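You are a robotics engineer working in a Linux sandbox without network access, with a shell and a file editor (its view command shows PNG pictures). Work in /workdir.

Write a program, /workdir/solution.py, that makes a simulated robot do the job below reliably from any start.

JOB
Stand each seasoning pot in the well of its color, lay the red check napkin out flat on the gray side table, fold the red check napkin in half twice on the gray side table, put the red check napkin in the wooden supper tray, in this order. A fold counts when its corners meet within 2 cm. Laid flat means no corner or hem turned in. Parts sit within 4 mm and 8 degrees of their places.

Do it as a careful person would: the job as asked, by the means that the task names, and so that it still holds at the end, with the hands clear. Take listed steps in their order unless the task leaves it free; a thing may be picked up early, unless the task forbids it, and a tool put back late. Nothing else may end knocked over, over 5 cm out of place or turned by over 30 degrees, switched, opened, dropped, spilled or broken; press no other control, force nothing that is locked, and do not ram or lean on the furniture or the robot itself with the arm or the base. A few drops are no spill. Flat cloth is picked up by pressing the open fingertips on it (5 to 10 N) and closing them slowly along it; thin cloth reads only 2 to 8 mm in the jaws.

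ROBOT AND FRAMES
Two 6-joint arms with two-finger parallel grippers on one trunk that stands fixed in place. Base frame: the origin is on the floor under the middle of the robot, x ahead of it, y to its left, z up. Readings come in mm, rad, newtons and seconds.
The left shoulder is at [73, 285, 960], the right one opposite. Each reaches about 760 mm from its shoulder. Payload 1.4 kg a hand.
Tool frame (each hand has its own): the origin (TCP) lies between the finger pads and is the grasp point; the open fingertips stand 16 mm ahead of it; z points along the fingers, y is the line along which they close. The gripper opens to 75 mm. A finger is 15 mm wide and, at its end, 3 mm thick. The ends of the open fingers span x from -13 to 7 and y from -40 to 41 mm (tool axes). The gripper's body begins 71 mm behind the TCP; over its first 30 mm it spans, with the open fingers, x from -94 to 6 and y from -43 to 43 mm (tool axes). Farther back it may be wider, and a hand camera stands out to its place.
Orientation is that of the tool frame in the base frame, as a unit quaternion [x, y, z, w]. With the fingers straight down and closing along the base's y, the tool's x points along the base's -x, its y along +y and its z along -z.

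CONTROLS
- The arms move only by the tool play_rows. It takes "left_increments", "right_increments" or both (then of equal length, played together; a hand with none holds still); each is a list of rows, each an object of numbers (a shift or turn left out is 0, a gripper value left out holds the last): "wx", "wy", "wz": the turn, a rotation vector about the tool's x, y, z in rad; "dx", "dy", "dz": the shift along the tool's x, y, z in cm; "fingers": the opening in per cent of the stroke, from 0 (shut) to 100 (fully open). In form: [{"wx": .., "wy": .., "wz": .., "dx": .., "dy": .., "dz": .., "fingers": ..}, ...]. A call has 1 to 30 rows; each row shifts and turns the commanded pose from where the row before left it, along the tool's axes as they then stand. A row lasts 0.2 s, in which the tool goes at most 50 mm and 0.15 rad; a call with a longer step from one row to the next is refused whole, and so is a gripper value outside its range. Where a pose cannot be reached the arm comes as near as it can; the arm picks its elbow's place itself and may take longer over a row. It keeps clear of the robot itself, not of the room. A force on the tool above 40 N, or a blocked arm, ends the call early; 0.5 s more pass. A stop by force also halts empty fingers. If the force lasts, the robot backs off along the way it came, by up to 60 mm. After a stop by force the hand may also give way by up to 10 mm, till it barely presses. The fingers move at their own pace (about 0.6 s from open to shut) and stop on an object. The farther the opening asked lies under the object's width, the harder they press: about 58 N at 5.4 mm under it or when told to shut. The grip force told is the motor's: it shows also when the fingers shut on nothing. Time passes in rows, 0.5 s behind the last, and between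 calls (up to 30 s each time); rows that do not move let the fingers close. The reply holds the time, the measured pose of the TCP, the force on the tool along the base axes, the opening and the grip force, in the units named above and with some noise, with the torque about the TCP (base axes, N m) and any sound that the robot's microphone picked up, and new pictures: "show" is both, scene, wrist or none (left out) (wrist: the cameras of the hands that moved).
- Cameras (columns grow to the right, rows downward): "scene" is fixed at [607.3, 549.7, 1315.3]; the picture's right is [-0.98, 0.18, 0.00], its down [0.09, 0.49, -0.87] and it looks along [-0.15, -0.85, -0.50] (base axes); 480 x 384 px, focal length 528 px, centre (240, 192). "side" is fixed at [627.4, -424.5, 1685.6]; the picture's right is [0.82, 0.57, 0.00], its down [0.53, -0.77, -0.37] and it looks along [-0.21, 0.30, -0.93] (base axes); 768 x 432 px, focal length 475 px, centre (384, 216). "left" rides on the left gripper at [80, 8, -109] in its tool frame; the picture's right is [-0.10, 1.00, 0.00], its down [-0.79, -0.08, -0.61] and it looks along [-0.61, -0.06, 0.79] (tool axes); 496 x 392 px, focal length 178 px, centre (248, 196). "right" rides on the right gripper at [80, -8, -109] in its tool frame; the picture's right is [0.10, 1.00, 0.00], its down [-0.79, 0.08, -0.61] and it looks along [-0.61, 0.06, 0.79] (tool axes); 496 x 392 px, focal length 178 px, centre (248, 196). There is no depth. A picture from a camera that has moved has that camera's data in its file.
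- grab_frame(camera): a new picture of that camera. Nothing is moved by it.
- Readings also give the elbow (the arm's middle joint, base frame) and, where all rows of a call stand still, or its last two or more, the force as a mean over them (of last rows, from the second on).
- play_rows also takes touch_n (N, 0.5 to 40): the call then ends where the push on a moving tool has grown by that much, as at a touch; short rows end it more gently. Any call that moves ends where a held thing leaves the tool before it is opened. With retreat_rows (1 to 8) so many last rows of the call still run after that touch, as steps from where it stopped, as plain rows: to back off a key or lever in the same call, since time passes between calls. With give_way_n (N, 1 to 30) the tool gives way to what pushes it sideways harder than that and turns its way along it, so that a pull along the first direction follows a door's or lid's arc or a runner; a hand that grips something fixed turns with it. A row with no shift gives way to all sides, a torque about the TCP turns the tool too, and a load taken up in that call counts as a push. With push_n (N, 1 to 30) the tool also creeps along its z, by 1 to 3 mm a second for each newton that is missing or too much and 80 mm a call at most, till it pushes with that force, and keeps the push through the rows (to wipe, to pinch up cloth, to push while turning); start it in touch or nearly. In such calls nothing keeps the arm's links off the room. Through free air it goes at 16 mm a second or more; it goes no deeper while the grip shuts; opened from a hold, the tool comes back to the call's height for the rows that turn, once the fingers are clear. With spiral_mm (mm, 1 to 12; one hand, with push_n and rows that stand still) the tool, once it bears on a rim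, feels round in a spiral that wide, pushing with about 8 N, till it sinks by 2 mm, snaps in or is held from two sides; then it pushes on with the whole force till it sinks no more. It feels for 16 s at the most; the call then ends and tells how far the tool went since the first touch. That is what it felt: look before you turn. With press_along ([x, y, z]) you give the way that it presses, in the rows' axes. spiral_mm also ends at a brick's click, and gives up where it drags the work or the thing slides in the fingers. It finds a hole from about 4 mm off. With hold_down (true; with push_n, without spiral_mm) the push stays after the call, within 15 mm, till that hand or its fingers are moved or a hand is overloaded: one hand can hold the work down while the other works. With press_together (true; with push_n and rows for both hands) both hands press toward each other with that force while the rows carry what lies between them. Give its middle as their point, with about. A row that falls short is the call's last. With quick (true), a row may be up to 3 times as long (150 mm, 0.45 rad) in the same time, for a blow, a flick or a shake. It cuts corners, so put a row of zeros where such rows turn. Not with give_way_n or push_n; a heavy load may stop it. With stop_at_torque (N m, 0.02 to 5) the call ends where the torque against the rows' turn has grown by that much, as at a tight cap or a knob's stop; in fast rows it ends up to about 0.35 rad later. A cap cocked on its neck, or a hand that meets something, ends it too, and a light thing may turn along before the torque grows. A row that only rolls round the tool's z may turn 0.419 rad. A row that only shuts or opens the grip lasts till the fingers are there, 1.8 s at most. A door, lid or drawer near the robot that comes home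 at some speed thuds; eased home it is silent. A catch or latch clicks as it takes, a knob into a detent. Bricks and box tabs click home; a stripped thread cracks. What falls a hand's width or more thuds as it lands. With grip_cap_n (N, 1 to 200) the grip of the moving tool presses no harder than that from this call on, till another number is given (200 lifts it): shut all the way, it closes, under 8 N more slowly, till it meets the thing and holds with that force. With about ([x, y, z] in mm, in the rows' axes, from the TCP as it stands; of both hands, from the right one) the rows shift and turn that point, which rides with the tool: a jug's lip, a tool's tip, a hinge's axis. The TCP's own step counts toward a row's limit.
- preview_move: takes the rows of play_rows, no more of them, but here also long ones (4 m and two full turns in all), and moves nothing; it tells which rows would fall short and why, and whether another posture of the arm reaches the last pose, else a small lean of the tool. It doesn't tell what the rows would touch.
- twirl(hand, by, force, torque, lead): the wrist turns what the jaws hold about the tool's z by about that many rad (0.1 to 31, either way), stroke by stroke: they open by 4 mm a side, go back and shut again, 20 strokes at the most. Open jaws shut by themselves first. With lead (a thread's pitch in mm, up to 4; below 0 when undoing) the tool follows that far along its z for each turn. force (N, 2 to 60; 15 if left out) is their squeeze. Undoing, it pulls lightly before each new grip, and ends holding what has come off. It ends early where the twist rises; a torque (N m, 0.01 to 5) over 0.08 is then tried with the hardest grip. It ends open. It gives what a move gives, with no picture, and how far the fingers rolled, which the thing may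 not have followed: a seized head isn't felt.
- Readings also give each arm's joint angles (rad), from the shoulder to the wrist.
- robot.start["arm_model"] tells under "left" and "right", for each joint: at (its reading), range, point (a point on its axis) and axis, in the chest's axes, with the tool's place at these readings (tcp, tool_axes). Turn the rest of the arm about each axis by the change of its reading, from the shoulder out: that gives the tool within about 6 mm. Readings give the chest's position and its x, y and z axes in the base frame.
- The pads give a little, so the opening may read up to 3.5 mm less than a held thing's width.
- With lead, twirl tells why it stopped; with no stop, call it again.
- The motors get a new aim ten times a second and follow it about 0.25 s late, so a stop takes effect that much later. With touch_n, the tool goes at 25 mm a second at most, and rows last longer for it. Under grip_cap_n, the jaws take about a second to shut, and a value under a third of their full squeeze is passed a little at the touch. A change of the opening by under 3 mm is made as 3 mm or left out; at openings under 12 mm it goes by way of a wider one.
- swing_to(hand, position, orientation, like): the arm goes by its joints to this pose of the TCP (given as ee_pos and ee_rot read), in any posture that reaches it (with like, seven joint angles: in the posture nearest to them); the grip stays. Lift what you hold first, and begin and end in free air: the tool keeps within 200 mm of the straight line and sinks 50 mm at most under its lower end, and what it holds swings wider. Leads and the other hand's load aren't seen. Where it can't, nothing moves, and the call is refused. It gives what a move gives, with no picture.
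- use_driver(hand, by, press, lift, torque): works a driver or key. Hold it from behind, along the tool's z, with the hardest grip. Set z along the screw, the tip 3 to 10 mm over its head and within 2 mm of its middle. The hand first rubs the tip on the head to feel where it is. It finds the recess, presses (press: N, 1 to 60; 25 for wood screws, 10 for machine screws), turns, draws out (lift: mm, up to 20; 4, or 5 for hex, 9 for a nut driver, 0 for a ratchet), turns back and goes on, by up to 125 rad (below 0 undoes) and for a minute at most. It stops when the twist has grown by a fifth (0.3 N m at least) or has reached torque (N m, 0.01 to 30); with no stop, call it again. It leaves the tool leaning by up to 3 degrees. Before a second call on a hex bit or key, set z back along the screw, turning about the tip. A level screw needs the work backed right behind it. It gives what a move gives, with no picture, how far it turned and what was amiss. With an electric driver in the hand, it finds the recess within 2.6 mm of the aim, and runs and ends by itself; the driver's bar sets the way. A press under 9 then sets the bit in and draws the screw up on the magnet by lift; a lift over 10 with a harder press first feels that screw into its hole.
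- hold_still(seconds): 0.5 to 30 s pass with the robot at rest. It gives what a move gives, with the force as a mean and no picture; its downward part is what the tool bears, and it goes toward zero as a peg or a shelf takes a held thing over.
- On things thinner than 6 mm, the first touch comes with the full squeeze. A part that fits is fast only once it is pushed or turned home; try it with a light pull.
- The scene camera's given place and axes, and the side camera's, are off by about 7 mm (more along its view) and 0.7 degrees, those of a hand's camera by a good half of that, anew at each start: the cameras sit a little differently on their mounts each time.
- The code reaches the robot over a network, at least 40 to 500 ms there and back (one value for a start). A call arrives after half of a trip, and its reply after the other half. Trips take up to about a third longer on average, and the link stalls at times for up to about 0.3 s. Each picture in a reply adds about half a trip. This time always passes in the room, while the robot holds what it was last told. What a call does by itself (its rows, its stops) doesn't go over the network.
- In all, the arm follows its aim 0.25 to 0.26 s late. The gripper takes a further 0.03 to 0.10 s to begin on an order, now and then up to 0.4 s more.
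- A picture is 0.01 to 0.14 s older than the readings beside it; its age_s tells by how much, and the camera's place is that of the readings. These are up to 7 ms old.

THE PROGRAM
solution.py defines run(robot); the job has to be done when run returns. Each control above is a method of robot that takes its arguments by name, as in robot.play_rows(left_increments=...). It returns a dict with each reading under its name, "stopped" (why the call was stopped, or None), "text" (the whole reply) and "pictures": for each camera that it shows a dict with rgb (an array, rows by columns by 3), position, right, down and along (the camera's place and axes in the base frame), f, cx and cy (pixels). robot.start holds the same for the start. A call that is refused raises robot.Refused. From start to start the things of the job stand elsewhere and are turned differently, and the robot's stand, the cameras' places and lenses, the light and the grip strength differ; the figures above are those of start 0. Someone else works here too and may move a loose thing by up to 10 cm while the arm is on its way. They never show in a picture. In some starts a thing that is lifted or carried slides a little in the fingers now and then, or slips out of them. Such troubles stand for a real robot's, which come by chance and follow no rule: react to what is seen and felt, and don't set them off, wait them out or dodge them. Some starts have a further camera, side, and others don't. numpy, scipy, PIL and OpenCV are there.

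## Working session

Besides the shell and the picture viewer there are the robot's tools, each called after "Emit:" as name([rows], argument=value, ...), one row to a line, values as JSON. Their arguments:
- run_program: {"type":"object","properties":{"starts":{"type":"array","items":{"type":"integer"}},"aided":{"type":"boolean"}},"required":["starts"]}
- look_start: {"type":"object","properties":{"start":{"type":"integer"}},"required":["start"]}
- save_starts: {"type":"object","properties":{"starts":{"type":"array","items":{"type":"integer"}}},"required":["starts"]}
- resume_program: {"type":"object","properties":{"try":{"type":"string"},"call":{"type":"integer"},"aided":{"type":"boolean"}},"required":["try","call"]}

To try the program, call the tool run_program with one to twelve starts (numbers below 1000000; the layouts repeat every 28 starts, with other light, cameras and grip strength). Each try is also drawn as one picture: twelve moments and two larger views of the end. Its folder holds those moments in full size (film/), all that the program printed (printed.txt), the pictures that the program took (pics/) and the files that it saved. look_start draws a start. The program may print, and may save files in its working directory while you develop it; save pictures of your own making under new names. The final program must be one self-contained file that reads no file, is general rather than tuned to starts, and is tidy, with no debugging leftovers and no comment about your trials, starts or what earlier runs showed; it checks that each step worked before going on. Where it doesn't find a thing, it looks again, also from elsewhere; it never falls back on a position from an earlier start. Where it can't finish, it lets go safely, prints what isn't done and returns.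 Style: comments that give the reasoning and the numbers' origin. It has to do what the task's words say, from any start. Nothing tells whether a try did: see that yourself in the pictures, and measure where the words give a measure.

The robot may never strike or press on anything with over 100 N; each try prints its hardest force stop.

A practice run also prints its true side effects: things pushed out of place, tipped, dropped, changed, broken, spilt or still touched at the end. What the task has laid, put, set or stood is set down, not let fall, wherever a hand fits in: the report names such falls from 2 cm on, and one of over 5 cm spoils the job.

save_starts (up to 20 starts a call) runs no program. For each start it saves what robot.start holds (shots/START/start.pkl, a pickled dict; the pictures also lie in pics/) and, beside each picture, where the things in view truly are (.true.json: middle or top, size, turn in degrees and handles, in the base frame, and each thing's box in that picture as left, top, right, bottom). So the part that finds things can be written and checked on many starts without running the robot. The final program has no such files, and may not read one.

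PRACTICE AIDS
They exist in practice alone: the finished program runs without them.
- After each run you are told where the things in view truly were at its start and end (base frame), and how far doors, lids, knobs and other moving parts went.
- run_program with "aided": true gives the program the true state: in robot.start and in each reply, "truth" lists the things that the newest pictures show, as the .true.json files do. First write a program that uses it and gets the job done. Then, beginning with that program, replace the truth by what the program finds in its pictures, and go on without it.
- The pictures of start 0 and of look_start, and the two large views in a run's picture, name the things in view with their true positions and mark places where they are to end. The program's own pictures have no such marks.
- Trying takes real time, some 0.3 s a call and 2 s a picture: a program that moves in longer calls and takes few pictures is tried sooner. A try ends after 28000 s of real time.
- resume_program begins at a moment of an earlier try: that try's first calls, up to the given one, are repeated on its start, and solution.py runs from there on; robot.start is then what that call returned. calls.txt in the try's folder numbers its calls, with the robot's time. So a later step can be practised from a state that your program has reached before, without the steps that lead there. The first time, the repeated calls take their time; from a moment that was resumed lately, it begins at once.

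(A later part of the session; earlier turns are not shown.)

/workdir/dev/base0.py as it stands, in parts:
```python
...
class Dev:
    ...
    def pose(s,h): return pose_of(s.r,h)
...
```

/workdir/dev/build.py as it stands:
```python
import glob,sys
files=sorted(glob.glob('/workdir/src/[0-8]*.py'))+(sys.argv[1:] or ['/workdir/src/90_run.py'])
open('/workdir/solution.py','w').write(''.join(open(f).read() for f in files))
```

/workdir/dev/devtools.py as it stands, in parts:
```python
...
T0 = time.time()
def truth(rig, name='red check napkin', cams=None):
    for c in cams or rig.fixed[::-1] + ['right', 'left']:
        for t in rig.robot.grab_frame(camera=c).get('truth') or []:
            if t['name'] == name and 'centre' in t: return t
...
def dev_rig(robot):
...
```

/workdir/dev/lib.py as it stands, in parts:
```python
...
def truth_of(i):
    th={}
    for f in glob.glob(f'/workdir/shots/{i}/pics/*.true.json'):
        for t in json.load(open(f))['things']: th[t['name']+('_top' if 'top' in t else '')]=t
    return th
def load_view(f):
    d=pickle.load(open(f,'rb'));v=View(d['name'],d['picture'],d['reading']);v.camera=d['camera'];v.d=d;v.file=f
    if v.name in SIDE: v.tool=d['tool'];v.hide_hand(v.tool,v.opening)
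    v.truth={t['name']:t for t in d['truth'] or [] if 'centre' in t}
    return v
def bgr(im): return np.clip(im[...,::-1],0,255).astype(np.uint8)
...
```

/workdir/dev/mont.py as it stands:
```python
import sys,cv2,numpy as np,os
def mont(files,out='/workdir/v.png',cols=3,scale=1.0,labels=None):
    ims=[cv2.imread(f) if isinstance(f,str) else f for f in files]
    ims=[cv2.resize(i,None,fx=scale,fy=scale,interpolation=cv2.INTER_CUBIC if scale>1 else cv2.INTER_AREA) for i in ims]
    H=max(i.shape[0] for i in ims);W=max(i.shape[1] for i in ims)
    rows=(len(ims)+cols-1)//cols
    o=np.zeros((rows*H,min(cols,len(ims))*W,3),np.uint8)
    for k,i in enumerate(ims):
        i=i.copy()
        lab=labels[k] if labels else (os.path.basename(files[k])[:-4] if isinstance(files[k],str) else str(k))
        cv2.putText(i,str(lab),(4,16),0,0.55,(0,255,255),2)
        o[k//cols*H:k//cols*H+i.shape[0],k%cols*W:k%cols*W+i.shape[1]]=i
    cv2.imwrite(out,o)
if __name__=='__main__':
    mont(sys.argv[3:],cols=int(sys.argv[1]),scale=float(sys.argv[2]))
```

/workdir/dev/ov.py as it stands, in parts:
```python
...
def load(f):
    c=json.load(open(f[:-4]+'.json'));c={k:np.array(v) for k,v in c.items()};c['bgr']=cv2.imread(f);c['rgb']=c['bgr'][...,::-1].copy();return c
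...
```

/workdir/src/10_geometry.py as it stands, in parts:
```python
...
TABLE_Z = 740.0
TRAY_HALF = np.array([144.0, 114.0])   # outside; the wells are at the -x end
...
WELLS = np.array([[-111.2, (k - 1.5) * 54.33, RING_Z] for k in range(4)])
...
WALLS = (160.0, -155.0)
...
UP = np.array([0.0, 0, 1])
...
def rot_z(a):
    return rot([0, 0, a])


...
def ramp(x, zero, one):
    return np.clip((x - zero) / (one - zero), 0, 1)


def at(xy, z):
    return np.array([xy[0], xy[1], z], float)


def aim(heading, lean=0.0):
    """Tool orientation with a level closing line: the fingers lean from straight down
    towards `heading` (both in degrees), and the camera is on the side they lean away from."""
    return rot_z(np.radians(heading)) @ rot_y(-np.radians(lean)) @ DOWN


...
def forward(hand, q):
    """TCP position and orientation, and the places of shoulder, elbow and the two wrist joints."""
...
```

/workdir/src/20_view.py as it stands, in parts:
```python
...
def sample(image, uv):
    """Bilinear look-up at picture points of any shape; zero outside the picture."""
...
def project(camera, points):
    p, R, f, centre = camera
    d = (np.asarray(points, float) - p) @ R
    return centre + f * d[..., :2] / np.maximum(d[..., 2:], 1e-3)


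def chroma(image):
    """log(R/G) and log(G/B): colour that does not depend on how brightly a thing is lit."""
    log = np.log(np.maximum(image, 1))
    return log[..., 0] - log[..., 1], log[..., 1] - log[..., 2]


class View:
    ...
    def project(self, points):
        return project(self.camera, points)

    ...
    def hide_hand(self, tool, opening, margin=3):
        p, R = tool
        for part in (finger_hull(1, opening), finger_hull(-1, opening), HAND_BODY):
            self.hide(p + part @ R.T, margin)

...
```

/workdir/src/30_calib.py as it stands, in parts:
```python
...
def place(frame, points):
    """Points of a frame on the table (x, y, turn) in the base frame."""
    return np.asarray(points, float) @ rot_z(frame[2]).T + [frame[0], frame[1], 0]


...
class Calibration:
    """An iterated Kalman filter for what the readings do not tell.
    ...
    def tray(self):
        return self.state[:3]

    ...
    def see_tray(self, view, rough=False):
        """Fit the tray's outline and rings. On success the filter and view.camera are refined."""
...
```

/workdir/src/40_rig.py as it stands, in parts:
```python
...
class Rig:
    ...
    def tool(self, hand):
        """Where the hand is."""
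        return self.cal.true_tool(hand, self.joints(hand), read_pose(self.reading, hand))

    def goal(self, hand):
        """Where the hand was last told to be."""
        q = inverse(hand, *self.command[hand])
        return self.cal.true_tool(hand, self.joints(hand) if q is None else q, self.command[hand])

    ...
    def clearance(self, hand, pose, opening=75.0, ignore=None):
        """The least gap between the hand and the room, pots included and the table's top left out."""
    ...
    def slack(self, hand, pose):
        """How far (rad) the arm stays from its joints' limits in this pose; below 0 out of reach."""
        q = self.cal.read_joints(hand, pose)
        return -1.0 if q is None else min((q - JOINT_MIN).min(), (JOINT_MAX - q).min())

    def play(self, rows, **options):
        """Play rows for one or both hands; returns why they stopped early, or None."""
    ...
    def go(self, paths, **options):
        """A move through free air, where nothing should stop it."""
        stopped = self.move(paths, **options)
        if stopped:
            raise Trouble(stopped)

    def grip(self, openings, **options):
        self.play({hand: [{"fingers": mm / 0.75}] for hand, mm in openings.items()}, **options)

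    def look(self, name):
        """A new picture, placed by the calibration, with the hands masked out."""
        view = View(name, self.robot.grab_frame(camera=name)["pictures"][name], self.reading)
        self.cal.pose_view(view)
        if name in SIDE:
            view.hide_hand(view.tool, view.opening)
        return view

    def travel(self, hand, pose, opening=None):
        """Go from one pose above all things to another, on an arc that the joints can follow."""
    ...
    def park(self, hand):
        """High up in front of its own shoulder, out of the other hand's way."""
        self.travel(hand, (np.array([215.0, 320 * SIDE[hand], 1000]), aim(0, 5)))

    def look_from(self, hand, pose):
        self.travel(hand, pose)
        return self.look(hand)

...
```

```bash
cd /workdir; sed -i 's/^WALLS = .*/WALLS = (164.0, -170.0)/' src/10_geometry.py
cat > dev/pots0.py <<'EOF'


COLOURS = ("green", "red", "black", "white")
GRIP_DEPTH = 13.0
def plan_grasp(rig, hand, colour, here, there):
    best = None
    for lean in range(0, 41, 8):
        ends = []
        for top, opening in ((here, 50), (there, 42)):
            options = []
            for heading in range(-120, 121, 10):
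                R = aim(heading, lean)
                poses = [(top + (dz - GRIP_DEPTH) * UP, R) for dz in (0, 25, 75)]
                if min(rig.slack(hand, pose) for pose in poses) > 0.1:
                    gap = min(rig.clearance(hand, pose, opening, colour) for pose in poses)
                    options.append((min(gap, 12) - abs(heading) / 60, heading, gap))
            ends.append(max(options, default=(-99, 0, 0)))
        score = min(ends)[0] + 0.2 * max(ends)[0] - lean / 12
        if best is None or score > best[0]:
            best = score, lean, ends
    print('  plan', colour, best[1], np.round(best[2], 1).tolist())
    return [aim(e[1], best[1]) for e in best[2]]
def settle(rig, hand, pose, tol=0.7):
    for _ in range(4):
        err = pose[0] - rig.tool(hand)[0]
        if np.linalg.norm(err) < tol: break
        rig.go({hand: [(rig.goal(hand)[0] + err, pose[1])]}, step=10)
def run(robot):
    rig = dev_rig(robot); h = 'right'
    def tr(c): 
        t = truth(rig, c + ' seasoning pot'); return np.array(t['centre'], float)
    for c in COLOURS: rig.pots[c] = at(tr(c), 797)
    for k, c in enumerate(COLOURS):
        well = place(rig.cal.tray, at(WELLS[k], 802))
        rig.pots[c] = at(tr(c), 797)
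        R0, R1 = plan_grasp(rig, h, c, rig.pots[c], well)
        v = rig.look_from(h, (rig.pots[c] + UP * 60, R0)); 
        rig.pots[c] = at(tr(c), 797)
        rig.go({h: [(rig.pots[c] + UP * 25, R0)]}, opening=50); rig.look(h)
        g = (rig.pots[c] - UP * GRIP_DEPTH, R0)
        rig.go({h: [g]}, step=15); settle(rig, h, g, 1.5); rig.look(h)
        rig.grip({h: 0}, grip_cap_n=25); rig.look(h)
        p, R = rig.tool(h); bottom = R.T @ (at(tr(c), 740) - p); w = rig.opening(h)
        rig.go({h: [(g[0] + UP * 75, R0)]}, step=15); rig.look(h)
        p, R = rig.tool(h); print('  width', w, 'bottom', bottom, 'after', R.T @ (tr(c) - 28 * UP - p))
        bottom[1] = 0
        target = lambda z: (at(place(rig.cal.tray, WELLS[k]), z) - R1 @ bottom, R1)
        rig.travel(h, target(815)); v = rig.look(h); ok = rig.cal.see_tray(v)
        rig.go({h: [target(768)]}, step=15); settle(rig, h, target(768)); v = rig.look(h)
        T = truth(rig, 'wooden supper tray')['centre']; W = np.array(T[:2]) + WELLS[k, :2]
        print('  hover', ok, 'cmd err', rig.tool(h)[0] - target(768)[0], 'true off', tr(c) - at(W, 796.5), 'tray', rig.cal.tray[:2] - T[:2])
        rig.go({h: [(rig.goal(h)[0] - UP * 14, R1)]}, step=5); print('  down', rig.tool(h)[0] - target(762)[0], tr(c) - at(W, 790.5), rig.reading[h + '_ft_force'])
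        down = (-rig.tool(h)[1][2]).tolist()
        z = (rig.tool(h)[0] - target(762)[0])[2]
        rig.play({h: [{}] * 8}, push_n=6, press_along=down, **({'spiral_mm': 5} if z > -4 else {}))
        print('  push', rig.tool(h)[0] - target(762)[0], tr(c) - at(W, 790.5), rig.reading[h + '_ft_force'], rig.reading['stopped'], rig.reading['text'].split('chest axes')[-1][58:])
        rig.look(h)
        rig.grip({h: 42}); rig.go({h: [(rig.goal(h)[0] + UP * 70, R1)]}, step=15); rig.look(h)
        print('  end', tr(c) - at(W, 790.5), rig.reading['t'], round(time.time() - T0)); rig.pots[c] = well
        rig.grip({h: 75})
    rig.park(h); rig.look('scene')
EOF
python3 dev/build.py dev/devtools.py dev/pots0.py
```

```text
(no output)
```

Emit:
run_program(starts=[10,27], aided=true)

```text
start 10: the program ran to its end; ended at 216 s after 165 calls; force stops 0; side effects: none; picture: runs/013_start10/film.png
truly, at the start (base frame, mm): white seasoning pot middle [329.0, -483.0, 768.0], turned -54.0 degrees; black seasoning pot middle [328.0, -318.0, 768.0], turned -29.0 degrees; red seasoning pot middle [320.0, -549.0, 768.0], turned 21.0 degrees; green seasoning pot middle [392.0, -276.0, 768.0], turned -112.0 degrees; red check napkin middle [516.0, -100.0, 756.0], its own corners [[459.0, -115.0, 741.0], [514.0, -184.0, 741.0], [575.0, -143.0, 741.0], [492.0, 26.0, 741.0]], 24% lying open; gray side table top [485.0, 15.0, 740.0], turned -90.0 degrees; wooden supper tray top [557.0, -430.0, 745.0], turned -90.0 degrees; piston ring middle [420.0, 120.0, 744.0], turned -90.0 degrees; roll of ground lamb middle [510.0, 117.0, 777.0], turned -90.0 degrees; hand wheel middle [347.0, 235.0, 747.0], turned -90.0 degrees; piston middle [425.0, 205.0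, 757.0], turned -90.0 degrees; small ceramic coaster middle [510.0, 117.0, 743.0], turned 0.0 degrees; wooden supper tray middle [530.0, -430.0, 752.0], turned -90.0 degrees; stuffer barrel middle [510.0, 199.0, 782.0], turned -90.0 degrees; stuffing nozzle middle [350.0, 332.0, 750.0], turned 0.0 degrees
truly, at the end (base frame, mm): white seasoning pot middle [420.0, -348.0, 774.0], turned -15.0 degrees; black seasoning pot middle [419.0, -402.0, 774.0], turned 11.0 degrees; red seasoning pot middle [418.0, -457.0, 774.0], turned 92.0 degrees; green seasoning pot middle [419.0, -510.0, 774.0], turned -112.0 degrees; red check napkin middle [516.0, -100.0, 756.0], its own corners [[459.0, -115.0, 741.0], [514.0, -184.0, 741.0], [575.0, -143.0, 741.0], [492.0, 26.0, 741.0]], 24% lying open; gray side table top [485.0, 15.0, 740.0], turned -90.0 degrees; wooden supper tray top [557.0, -430.0, 745.0], turned -90.0 degrees; stuffing nozzle middle [350.0, 332.0, 750.0], turned 0.0 degrees; spindle middle [355.0, 440.0, 784.0], turned 0.0 degrees; hand wheel middle [347.0, 235.0, 747.0], turned -90.0 degrees; spindle holder middle [355.0, 440.0, 755.0], turned -90.0 degrees; brass nut middle [333.0, 507.0, 747.0], turned 0.0 degrees; piston middle [425.0, 205.0, 757.0], turned -90.0 degrees; stuffer base middle [473.0, 335.0, 820.0], turned -90.0 degrees; post sleeve middle [390.0, 520.0, 752.0], turned -90.0 degrees; brass nut middle [333.0, 565.0, 747.0], turned 0.0 degrees
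right 5 7 [ 0.1 -0.5 -0.1 -3.7 -0.1 -0.4] [ 533.2 -432.4   -0. ]
left 5 7 [ 0.1  0.  -0.   3.   2.6  0.7] [ 534.  -433.8   -0. ]
  plan green 0 [[12.0, 0.0, 40.0], [12.0, 0.0, 32.5]]
  width 32.9 bottom [ 1.1  0.1 43.4] after [-0.3  1.6 43.3]
  hover True cmd err [-0.1  0.2 -0.9] true off [ 4.2  1.5 -3.5] tray [ 4.  -3.9]
  down [-2.1 -0.7 -6.7] [ 1.2  1.5 -8.5] [2.3, -0.9, 0.2]
  push [ -2.1  -0.3 -14.7] [  1.2   1.5 -15.5] [-1.5, 0.4, 5.5] None 01, 1.0]]
  end [  1.2   1.5 -16.5] 83.1 100
  plan red 40 [[10.7, -80.0, 15.9], [10.7, -10.0, 10.8]]
  width 32.9 bottom [27.2  0.7 33.4] after [24.9 -0.9 34.9]
  hover True cmd err [ 0.2  0.2 -0.3] true off [9.2 2.2 0.5] tray [ 3.8 -3.9]
  down [ 4.  -1.  -2.3] [14.2  0.2 -0.5] [-4.6, 1.3, 11.7]
  push [ -8.9  -1.7 -17.6] [ -0.8   0.2 -15.5] [-1.0, 1.1, -0.8] stopped in row 8 (right hand): it sank and bears again, or is held from two sides; the commanded pose is now the measured one ped in row 8 (right hand): it sank and bears again, or is held from two sides; the commanded pose is now the measured one
  end [ -0.8   0.2 -16.5] 131.9 166
  plan black 0 [[12.0, 0.0, 69.5], [11.3, 40.0, 12.1]]
  width 32.9 bottom [-1.6  3.  43.5] after [-2.2  2.4 43.2]
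  hover True cmd err [-0.   0.2  0.6] true off [ 3.2  1.8 -1.5] tray [ 3.7 -3.8]
  down [-1.8 -1.7 -7.1] [ 1.2  0.8 -8.5] [-0.1, 0.6, 0.0]
  push [ -1.9  -1.5 -15.4] [  1.2   0.8 -15.5] [0.5, 0.3, 7.1] None 01, 1.0]]
  end [  0.2   0.8 -16.5] 171.1 231
  plan white 0 [[12.0, 0.0, 18.2], [11.3, 40.0, 12.1]]
  width 32.9 bottom [-0.6  6.4 43.8] after [-2.1  5.1 43.6]
  hover True cmd err [0.2 0.2 0.3] true off [3.2 0.5 0.5] tray [ 3.4 -3.8]
  down [-2.   0.6 -5.2] [ 1.2  0.5 -4.5] [-1.4, -0.4, 0.9]
  push [ -2.5   0.6 -17.6] [  1.2   0.5 -16.5] [2.2, -0.1, 8.7] None 01, 1.0]]
  end [  1.2   0.5 -16.5] 209.6 288

start 27: the program crashed; ended at 81 s after 63 calls; force stops 1, the hardest at 40 N; side effects: none; picture: runs/013_start27/film.png
truly, at the start (base frame, mm): white seasoning pot middle [384.0, -142.0, 768.0], turned 171.0 degrees; black seasoning pot middle [330.0, -359.0, 768.0], turned 146.0 degrees; red seasoning pot middle [344.0, -500.0, 768.0], turned 44.0 degrees; green seasoning pot middle [335.0, -204.0, 768.0], turned -144.0 degrees; red check napkin middle [523.0, -29.0, 761.0], its own corners [[479.0, -21.0, 743.0], [506.0, -101.0, 741.0], [567.0, -91.0, 757.0], [534.0, 101.0, 744.0]], 20% lying open; gray side table top [485.0, 65.0, 740.0], turned -90.0 degrees; wooden supper tray top [557.0, -380.0, 745.0], turned -90.0 degrees; wooden supper tray middle [530.0, -380.0, 752.0], turned -90.0 degrees; piston ring middle [420.0, 170.0, 744.0], turned -90.0 degrees; roll of ground lamb middle [510.0, 167.0, 777.0], turned -90.0 degrees; hand wheel middle [347.0, 285.0, 747.0], turned -90.0 degrees; piston middle [425.0, 255.0, 757.0], turned -90.0 degrees; small ceramic coaster middle [510.0, 167.0, 743.0], turned 0.0 degrees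; stuffer barrel middle [510.0, 249.0, 782.0], turned -90.0 degrees; stuffing nozzle middle [350.0, 382.0, 750.0], turned 0.0 degrees
truly, at the end (base frame, mm): white seasoning pot middle [384.0, -142.0, 768.0], turned 171.0 degrees; black seasoning pot middle [330.0, -359.0, 768.0], turned 146.0 degrees; red seasoning pot middle [344.0, -500.0, 768.0], turned 44.0 degrees; green seasoning pot middle [420.0, -460.0, 774.0], turned -144.0 degrees; red check napkin middle [523.0, -29.0, 761.0], its own corners [[479.0, -21.0, 743.0], [506.0, -101.0, 741.0], [567.0, -91.0, 757.0], [534.0, 101.0, 744.0]], 20% lying open; gray side table top [485.0, 65.0, 740.0], turned -90.0 degrees; wooden supper tray top [557.0, -380.0, 745.0], turned -90.0 degrees; wooden supper tray middle [530.0, -380.0, 752.0], turned -90.0 degrees; hand wheel middle [347.0, 285.0, 747.0], turned -90.0 degrees; stuffing nozzle middle [350.0, 382.0, 750.0], turned 0.0 degrees; piston middle [425.0, 255.0, 757.0], turned -90.0 degrees; piston ring middle [420.0, 170.0, 744.0], turned -90.0 degrees; stuffer base middle [473.0, 385.0, 820.0], turned -90.0 degrees; stuffer barrel middle [510.0, 249.0, 782.0], turned -90.0 degrees; roll of ground lamb middle [510.0, 167.0, 777.0], turned -90.0 degrees; crossbar middle [443.0, 560.0, 746.0], turned -90.0 degrees
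right 5 7 [ 0.1 -0.2 -0.   1.   1.2  3.6] [ 533.  -378.8   -0. ]
left 5 7 [-0.1 -0.   0.   0.5  1.4  1.1] [ 533.6 -381.6   -0. ]
  plan green 0 [[12.0, 0.0, 15.6], [12.0, 0.0, 32.5]]
  width 32.8 bottom [-1.  -2.2 43.2] after [-1.  -2.4 42.4]
  hover True cmd err [-0.3  0.  -0. ] true off [ 3.2  0.5 -1.5] tray [ 3.6 -1.6]
  down [-1.7 -0.3 -6.6] [ 1.2  0.5 -8.5] [0.2, 0.3, 1.1]
  push [ -1.4  -0.  -15. ] [  1.2   0.5 -15.5] [1.7, -0.7, 7.3] None 01, 1.0]]
  end [  1.2   1.5 -16.5] 70.7 92
  plan red 32 [[5.1, -90.0, 6.6], [11.2, -10.0, 11.4]]
Traceback (most recent call last):
  File "solution.py", line 729, in run
    rig.go({h: [(rig.pots[c] + UP * 25, R0)]}, opening=50); rig.look(h)
    ~~~~~~^^^^^^^^^^^^^^^^^^^^^^^^^^^^^^^^^^^^^^^^^^^^^^^^
  File "solution.py", line 554, in go
    raise Trouble(stopped)
<run_path>.Trouble: stopped in row 1 (right hand): the force on the tool passed its limit at 40 N (the readings are from after the stop); the commanded pose is now the measured one
```

```bash
cd /workdir; cat > dev/t10.py <<'EOF'
from lib import *
fs=sorted(glob.glob(sys.argv[1]+'/views/*.pkl'));sel=[int(a) for a in sys.argv[2].split(',')]
V=[load_view(fs[i]) for i in sel]
crop=eval(sys.argv[3]) if len(sys.argv)>3 else (0,1000,0,1000)
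mont([bgr(v.image[crop[0]:crop[1],crop[2]:crop[3]]*1.2) for v in V],cols=int(sys.argv[5]) if len(sys.argv)>5 else 4,scale=float(sys.argv[4]) if len(sys.argv)>4 else 1,labels=[v.file[-13:-4] for v in V])
EOF
ls runs/013_start10/views | wc -l; python3 dev/t10.py runs/013_start10 10,11,13,16,19,20,22,25,28,29,31,34,37,38,40,43 40,270,90,390 1.55
```

```text
47
```

View /workdir/v.png

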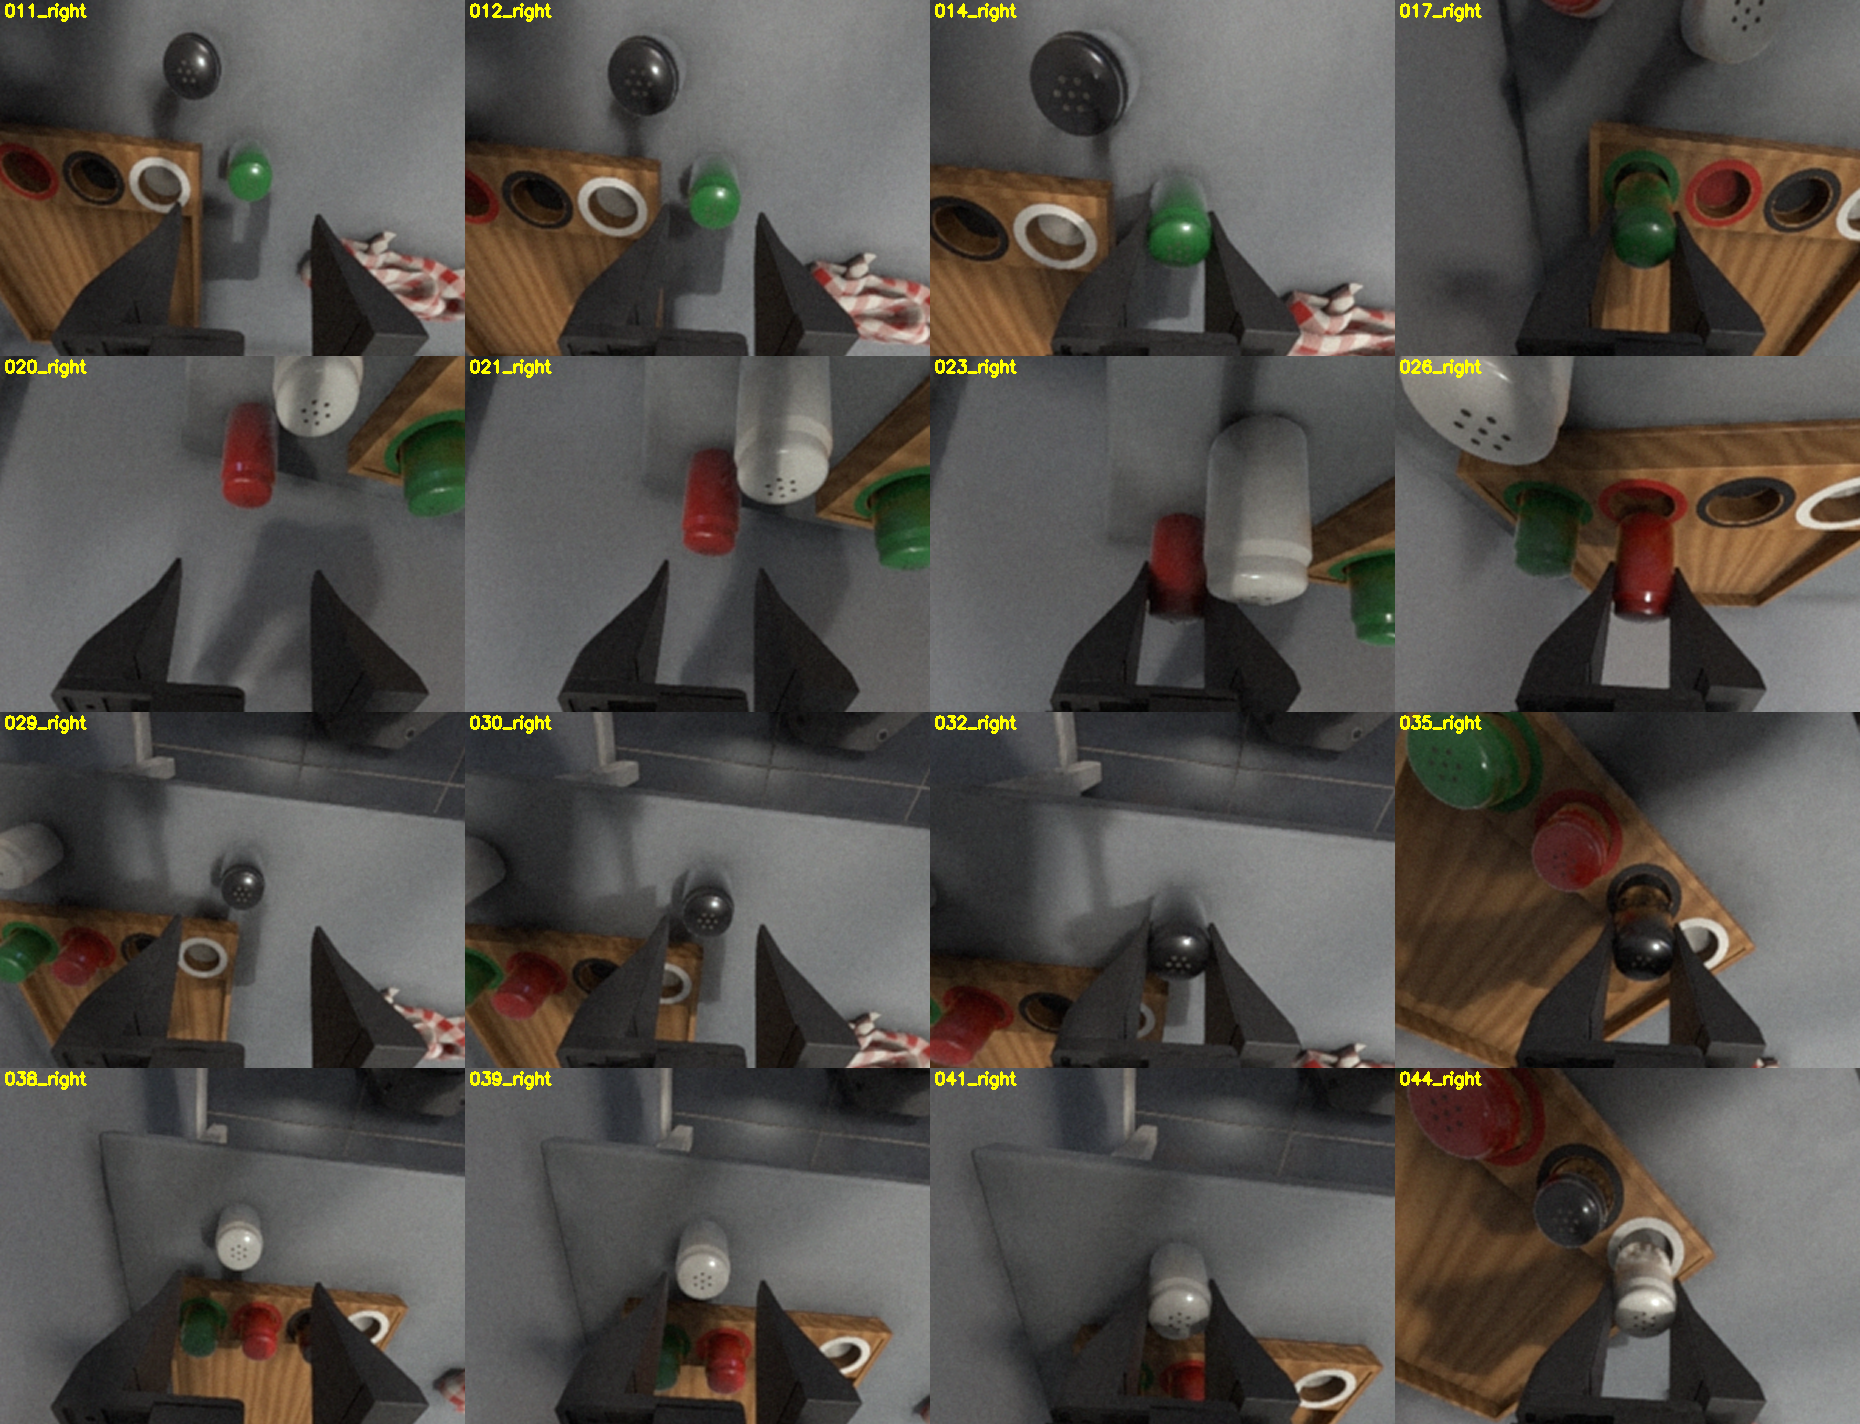

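```bash
cd /workdir; cat > src/50_potsight.py <<'EOF'


# --------------------------------------------------------------- seeing pots
COLOURS = ("green", "red", "black", "white")   # of the wells, from the tray's right to its left
CAP_RADIUS, CAP_HEIGHT = 16.0, 55.0            # of the cap's rounded rim above the pot's foot


class Map:
    """A picture laid out on a level plane: brightness and chroma (as logs) on a grid in x and y."""

    def __init__(self, view, low, high, z, step):
        self.low, self.step, self.view, self.z = np.array(low[:2], float), step, view, z
        self.xy = np.stack(np.meshgrid(np.arange(low[0], high[0], step), np.arange(low[1], high[1], step),
                                       indexing="ij"), -1)
        uv = view.project(np.concatenate([self.xy, np.full(self.xy.shape[:2] + (1,), z)], -1))
        self.rgb = sample(view.image, uv)
        self.seen = (sample(view.free, uv) > 0.99).astype(np.float32)
        self.features = np.dstack([np.log(np.maximum(self.rgb.mean(2), 1)), *chroma(self.rgb)])

    def read(self, layer, xy):
        return sample(layer, ((xy - self.low) / self.step + 0.5)[..., ::-1])

    def mean(self, layer, radius):
        n = 2 * int(radius / self.step) + 1
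        disc = cv2.getStructuringElement(cv2.MORPH_ELLIPSE, (n, n)).astype(np.float32)
        return cv2.filter2D(layer, -1, disc / disc.sum())

    def open_sides(self, xy, out):
        """Which directions from a cap at xy show the background; the others show the pot's body."""
        lean = (self.view.camera[0][:2] - xy) / (self.view.camera[0][2] - self.z)
        return (lean @ out.T < 0.08 + 0.35 * np.linalg.norm(lean, axis=-1, keepdims=True)).astype(np.float32)


def circle(count):
    a = np.linspace(0, 2 * np.pi, count, endpoint=False)
    return np.c_[np.cos(a), np.sin(a)]


def stands_out(colour, inside, outside):
    """How far features differ from others in the way that a pot of this colour does."""
    d = inside - outside
    return np.hypot(d[..., 1], d[..., 2]) + {"white": 1.5, "black": -1.0}.get(colour, 0) * d[..., 0]


def cap_scores(plane, colour):
    """For each point of a map at cap height: how much it looks like the middle of such a cap
    (0 to 1), and whether that could be told."""
    inside, around = plane.mean(plane.features, 11), plane.mean(plane.features, 3)
    u, v = inside[..., 1], inside[..., 2]
    mottled = np.sqrt(np.maximum(plane.mean(plane.features[..., 1] ** 2, 11) - u * u, 0))
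    like = {"green": ramp(u, -0.2, -0.4), "red": ramp(u, 0.5, 0.75) * ramp(v, 0.4, 0.25) * ramp(mottled, 0.4, 0.3)}.get(
        colour, ramp(np.hypot(u, v), 0.3, 0.18) * ramp(mottled, 0.2, 0.12))
    out = circle(16)
    rim = plane.xy[:, :, None] + 22 * out
    weight = plane.open_sides(plane.xy, out) * (plane.read(plane.mean(plane.seen, 3), rim) > 0.9)
    contrast = ramp(stands_out(colour, inside[:, :, None], plane.read(around, rim)), 0.1, 0.4)
    told = (plane.mean(plane.seen, 11) > 0.9) & (weight.sum(2) >= 5)
    return like * ((contrast * weight).sum(2) / (weight.sum(2) + 1e-6)) ** 2 * told, told


def fit_cap(view, colour, guess):
    """The middle of the cap near `guess` (x, y, z), by a circle through its outline, or None."""
    plane = Map(view, guess - 50, guess + 50, guess[2], 1.0)
    score = cap_scores(plane, colour)[0] * (np.linalg.norm(plane.xy - guess[:2], axis=2) < 16)
    if score.max() < 0.45:
        return None
    centre = plane.xy[score > 0.9 * score.max()].mean(0)
    out, radii = circle(48), np.arange(9, 23.1, 0.5)
    for _ in range(3):
        rays = centre + radii[:, None] * out[:, None]
        line = plane.read(cv2.GaussianBlur(plane.features, (0, 0), 0.8), rays)
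        step = stands_out(colour, line[:, :-4], line[:, 4:])
        step = np.maximum(step - 0.5 * step.max(1, keepdims=True), 0) * (step.max(1, keepdims=True) > 0.08)
        use = (plane.open_sides(centre, out) > 0) & (plane.read(plane.seen, rays[:, :-6]).min(1) > 0.9) & step.any(1)
        if use.sum() < 12:
            return None
        miss = (step @ radii[2:-2])[use] / step[use].sum(1) - CAP_RADIUS
        shift = np.zeros(2)
        for _ in range(5):
            w = 1 / (1 + (miss - out[use] @ shift) ** 2)
            shift = np.linalg.solve(out[use].T @ (out[use] * w[:, None]) + 0.1 * np.eye(2), out[use].T @ (w * miss))
        centre = centre + shift
    return at(centre, guess[2]) if w.mean() > 0.5 else None


def find_pots(views, tray, colours):
    """Where pots stand on the table: all views have to show a cap at the same place."""
    corners = place(tray, [[-260, WALLS[1], 0], [WALLS[0], 520, 0]])
    planes = [Map(view, corners[0], corners[1], TABLE_Z + CAP_HEIGHT, 3.0) for view in views]
    local = (planes[0].xy - tray[:2]) @ rot_z(tray[2])[:2, :2]
    on_table = (abs(local) > TRAY_HALF + 10).any(2)
    found = {}
    for colour in colours:
        scores, told = np.array([cap_scores(plane, colour) for plane in planes]).swapaxes(0, 1)
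        score = np.array([cv2.dilate(s, np.ones((3, 3))) + s for s in scores]).sum(0) / (2 * told.sum(0) + 2) * on_table
        if score.max() > 0.3:
            found[colour] = at(planes[0].xy[score > 0.9 * score.max()].mean(0), planes[0].z)
        found[colour + '_dbg'] = score, planes[0].xy
    return found
EOF
cat > dev/t11.py <<'EOF'
from lib import *
import time
for r in ('013_start10','013_start27'):
    fs=sorted(glob.glob(f'runs/{r}/views/*.pkl'));V=[load_view(f) for f in fs]
    tray=V[10].d['tray']
    s=pickle.load(open(f"shots/{r.split('start')[1]}/start.pkl",'rb'));T=truth_of(int(r.split('start')[1]))
    for v in V[:10]:
        C=Calibration(tray,['scene','side','left','right']);C.state,C.cov,_=pickle.load(open(f'runs/{r}/cal.pkl','rb'));C.see_tray(v);v.free[:]=1;v.hide_hand(v.tool,75)
    for W in (V[:5],V[:10]):
        t=time.time();F=find_pots(W,tray,COLOURS)
        for c in COLOURS:
            s,xy=F[c+'_dbg'];tr=np.array(T[c+' seasoning pot']['centre'])
            print(r,c,F.get(c,tr*0)[:2]-tr[:2],'peak %.2f other %.2f'%(s.max(),(s*(np.linalg.norm(xy-tr[:2],axis=2)>20)).max()),end=' | ')
        print(round(time.time()-t,1))
    for v in V:
        if v.name!='right': continue
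        o=[]
        for c in COLOURS:
            t=v.truth.get(c+' seasoning pot')
            if t:
                g=np.array(t['centre'],float)+[0,0,26.5];d=np.linalg.norm(g-v.tool[0]);f=fit_cap(v,c,g+[3,-3,0])
                if d<100: o.append(f"{c} d{d:.0f} {None if f is None else (f-g)[:2].round(1)}")
        if o: print(v.file[-13:],v.opening,o)
EOF
python3 dev/t11.py
```

```text
013_start10 green [ 5.34 -2.31] peak 0.83 other 0.37 | 013_start10 red [5.85 2.38] peak 0.87 other 0.54 | 013_start10 black [302.05 396.58] peak 0.97 other 0.97 | 013_start10 white [210.3  561.58] peak 1.25 other 1.25 | 1.0
013_start10 green [ 4.65 -1.42] peak 0.91 other 0.30 | 013_start10 red [3.15 3.88] peak 0.97 other 0.54 | 013_start10 black [302.05 396.58] peak 0.97 other 0.97 | 013_start10 white [210.3  561.58] peak 1.25 other 1.25 | 1.8
011_right.pkl 75.1 ['green d64 [-0.1  0.1]', 'black d98 None']
012_right.pkl 50.0 ['green d29 [-0.7 -0.9]', 'black d80 None']
013_right.pkl 50.0 ['green d11 [-2.  -0.8]', 'black d78 [0.5 2.3]']
014_right.pkl 32.9 ['green d12 None', 'black d79 [0.6 2.4]']
015_right.pkl 32.8 ['green d11 None']
016_right.pkl 32.8 ['green d9 None']
017_right.pkl 32.8 ['green d10 None']
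018_right.pkl 32.8 ['green d12 None', 'white d98 None']
019_right.pkl 41.8 ['green d54 [-0.7 -6.4]']
020_right.pkl 74.9 ['red d63 [ 0.6 -6.7]', 'white d89 [ 1.3 -7.2]']
021_right.pkl 53.3 ['red d30 [ 0.8 -6.6]', 'white d71 [ 1.3 -7.4]']
022_right.pkl 49.9 ['red d11 None', 'white d67 None']
023_right.pkl 32.9 ['red d12 None', 'white d67 None']
024_right.pkl 32.9 ['red d11 None', 'white d92 [ 2.3 -5.8]']
025_right.pkl 32.9 ['green d78 [ 4.9 -3.5]', 'red d14 None']
026_right.pkl 32.9 ['green d51 None', 'red d15 None', 'white d97 [ 1.8 -4.3]']
027_right.pkl 32.9 ['green d50 None', 'red d16 None', 'white d87 None']
028_right.pkl 41.9 ['green d73 [ 3.  -2.5]', 'red d56 [ 2.4 -3.9]']
029_right.pkl 74.9 ['black d64 [-1.3 -1.6]']
030_right.pkl 52.0 ['black d29 None']
031_right.pkl 50.9 ['black d10 [-2.1 -4.1]']
032_right.pkl 32.9 ['black d12 None']
033_right.pkl 32.9 ['black d11 None']
034_right.pkl 32.9 ['red d79 [ 0.2 -3.6]', 'black d12 None']
035_right.pkl 32.9 ['red d52 [-0.  -4.1]', 'black d11 None']
036_right.pkl 32.9 ['red d50 [-0.8 -4.9]', 'black d13 None']
037_right.pkl 41.9 ['red d74 [ 0.3 -3.7]', 'black d56 [ 0.7 -5.5]']
038_right.pkl 74.9 ['white d61 [ 1.7 -4.6]']
039_right.pkl 51.7 ['green d96 None', 'red d95 [-1.1 -4. ]', 'white d26 [ 1.5 -5.8]']
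040_right.pkl 51.5 ['green d96 None', 'red d95 None', 'white d10 [ 0.9 -6.7]']
041_right.pkl 32.9 ['green d96 None', 'red d95 None', 'white d13 None']
042_right.pkl 32.9 ['white d12 None']
043_right.pkl 32.9 ['black d76 [ 0.4 -3.4]', 'white d12 None']
044_right.pkl 32.9 ['black d52 [-0.5 -3. ]', 'white d12 None']
045_right.pkl 32.9 ['black d52 [-1.8 -3.3]', 'white d13 None']
046_right.pkl 41.9 ['black d74 [ 0.1 -2.6]', 'white d54 [ 1.7 -2.8]']
013_start27 green [ 4.36 -0.39] peak 0.80 other 0.29 | 013_start27 red [1.1  3.37] peak 0.83 other 0.68 | 013_start27 black [308.83 489.64] peak 1.32 other 1.32 | 013_start27 white [154.33 272.64] peak 1.15 other 1.15 | 0.7
013_start27 green [4.14 0.19] peak 0.90 other 0.29 | 013_start27 red [0.83 6.64] peak 0.94 other 0.60 | 013_start27 black [308.83 489.64] peak 1.32 other 1.32 | 013_start27 white [154.33 272.64] peak 1.15 other 1.15 | 1.4
011_right.pkl 75.0 ['green d61 [-1.1  2.2]', 'white d100 None']
012_right.pkl 50.0 ['green d28 [-1.6  0.7]', 'white d84 None']
013_right.pkl 50.0 ['green d11 [-3.7  1.8]', 'white d79 None']
014_right.pkl 32.8 ['green d12 None', 'white d80 None']
015_right.pkl 32.8 ['green d12 None']
016_right.pkl 32.8 ['green d11 None']
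017_right.pkl 32.8 ['green d10 None', 'red d87 [0.3 0.2]']
018_right.pkl 32.8 ['green d11 None', 'red d84 [0.2 0.7]']
019_right.pkl 41.8 ['green d55 [-0.9 -2.9]']
020_right.pkl 74.8 ['green d99 [-0.9 -6.8]', 'red d62 [-0.6 -4.4]']
```

```bash
cd /workdir; ls runs/013_start27/film | tail -3; ls runs/013_start27/pics | grep png | tail -4;  python3 dev/mont.py 3 1.2 $(ls runs/013_start27/pics/*.png | tail -2) $(ls runs/013_start27/film/* | tail -2); python3 - <<'EOF'
import sys; sys.path.insert(0,'/workdir/dev')
from lib import *
v=load_view(sorted(glob.glob('runs/013_start27/views/*.pkl'))[-1]);print(v.tool,v.d['reading']['right_ft_force'],v.joints,v.d['tray'],forward('right',v.joints)[2])
EOF
```

```text
09_69s.png
10_78s.png
11_81s.png
068_side.png
070_side.png
073_right.png
074_side.png
(array([ 346.67, -495.29,  856.58]), array([[ 0.01,  1.  ,  0.02],
       [ 0.86,  0.01, -0.5 ],
       [-0.5 ,  0.02, -0.86]])) [3.7, 0.6, -1.0] [-0.5   0.22  2.11  0.5   2.    0.94] [ 533.61 -381.59   -0.01] [[  77.52 -309.64  960.  ]
 [ 127.1  -336.92 1217.87]
 [ 319.21 -442.62 1093.18]
 [ 339.02 -453.52 1022.72]]
```

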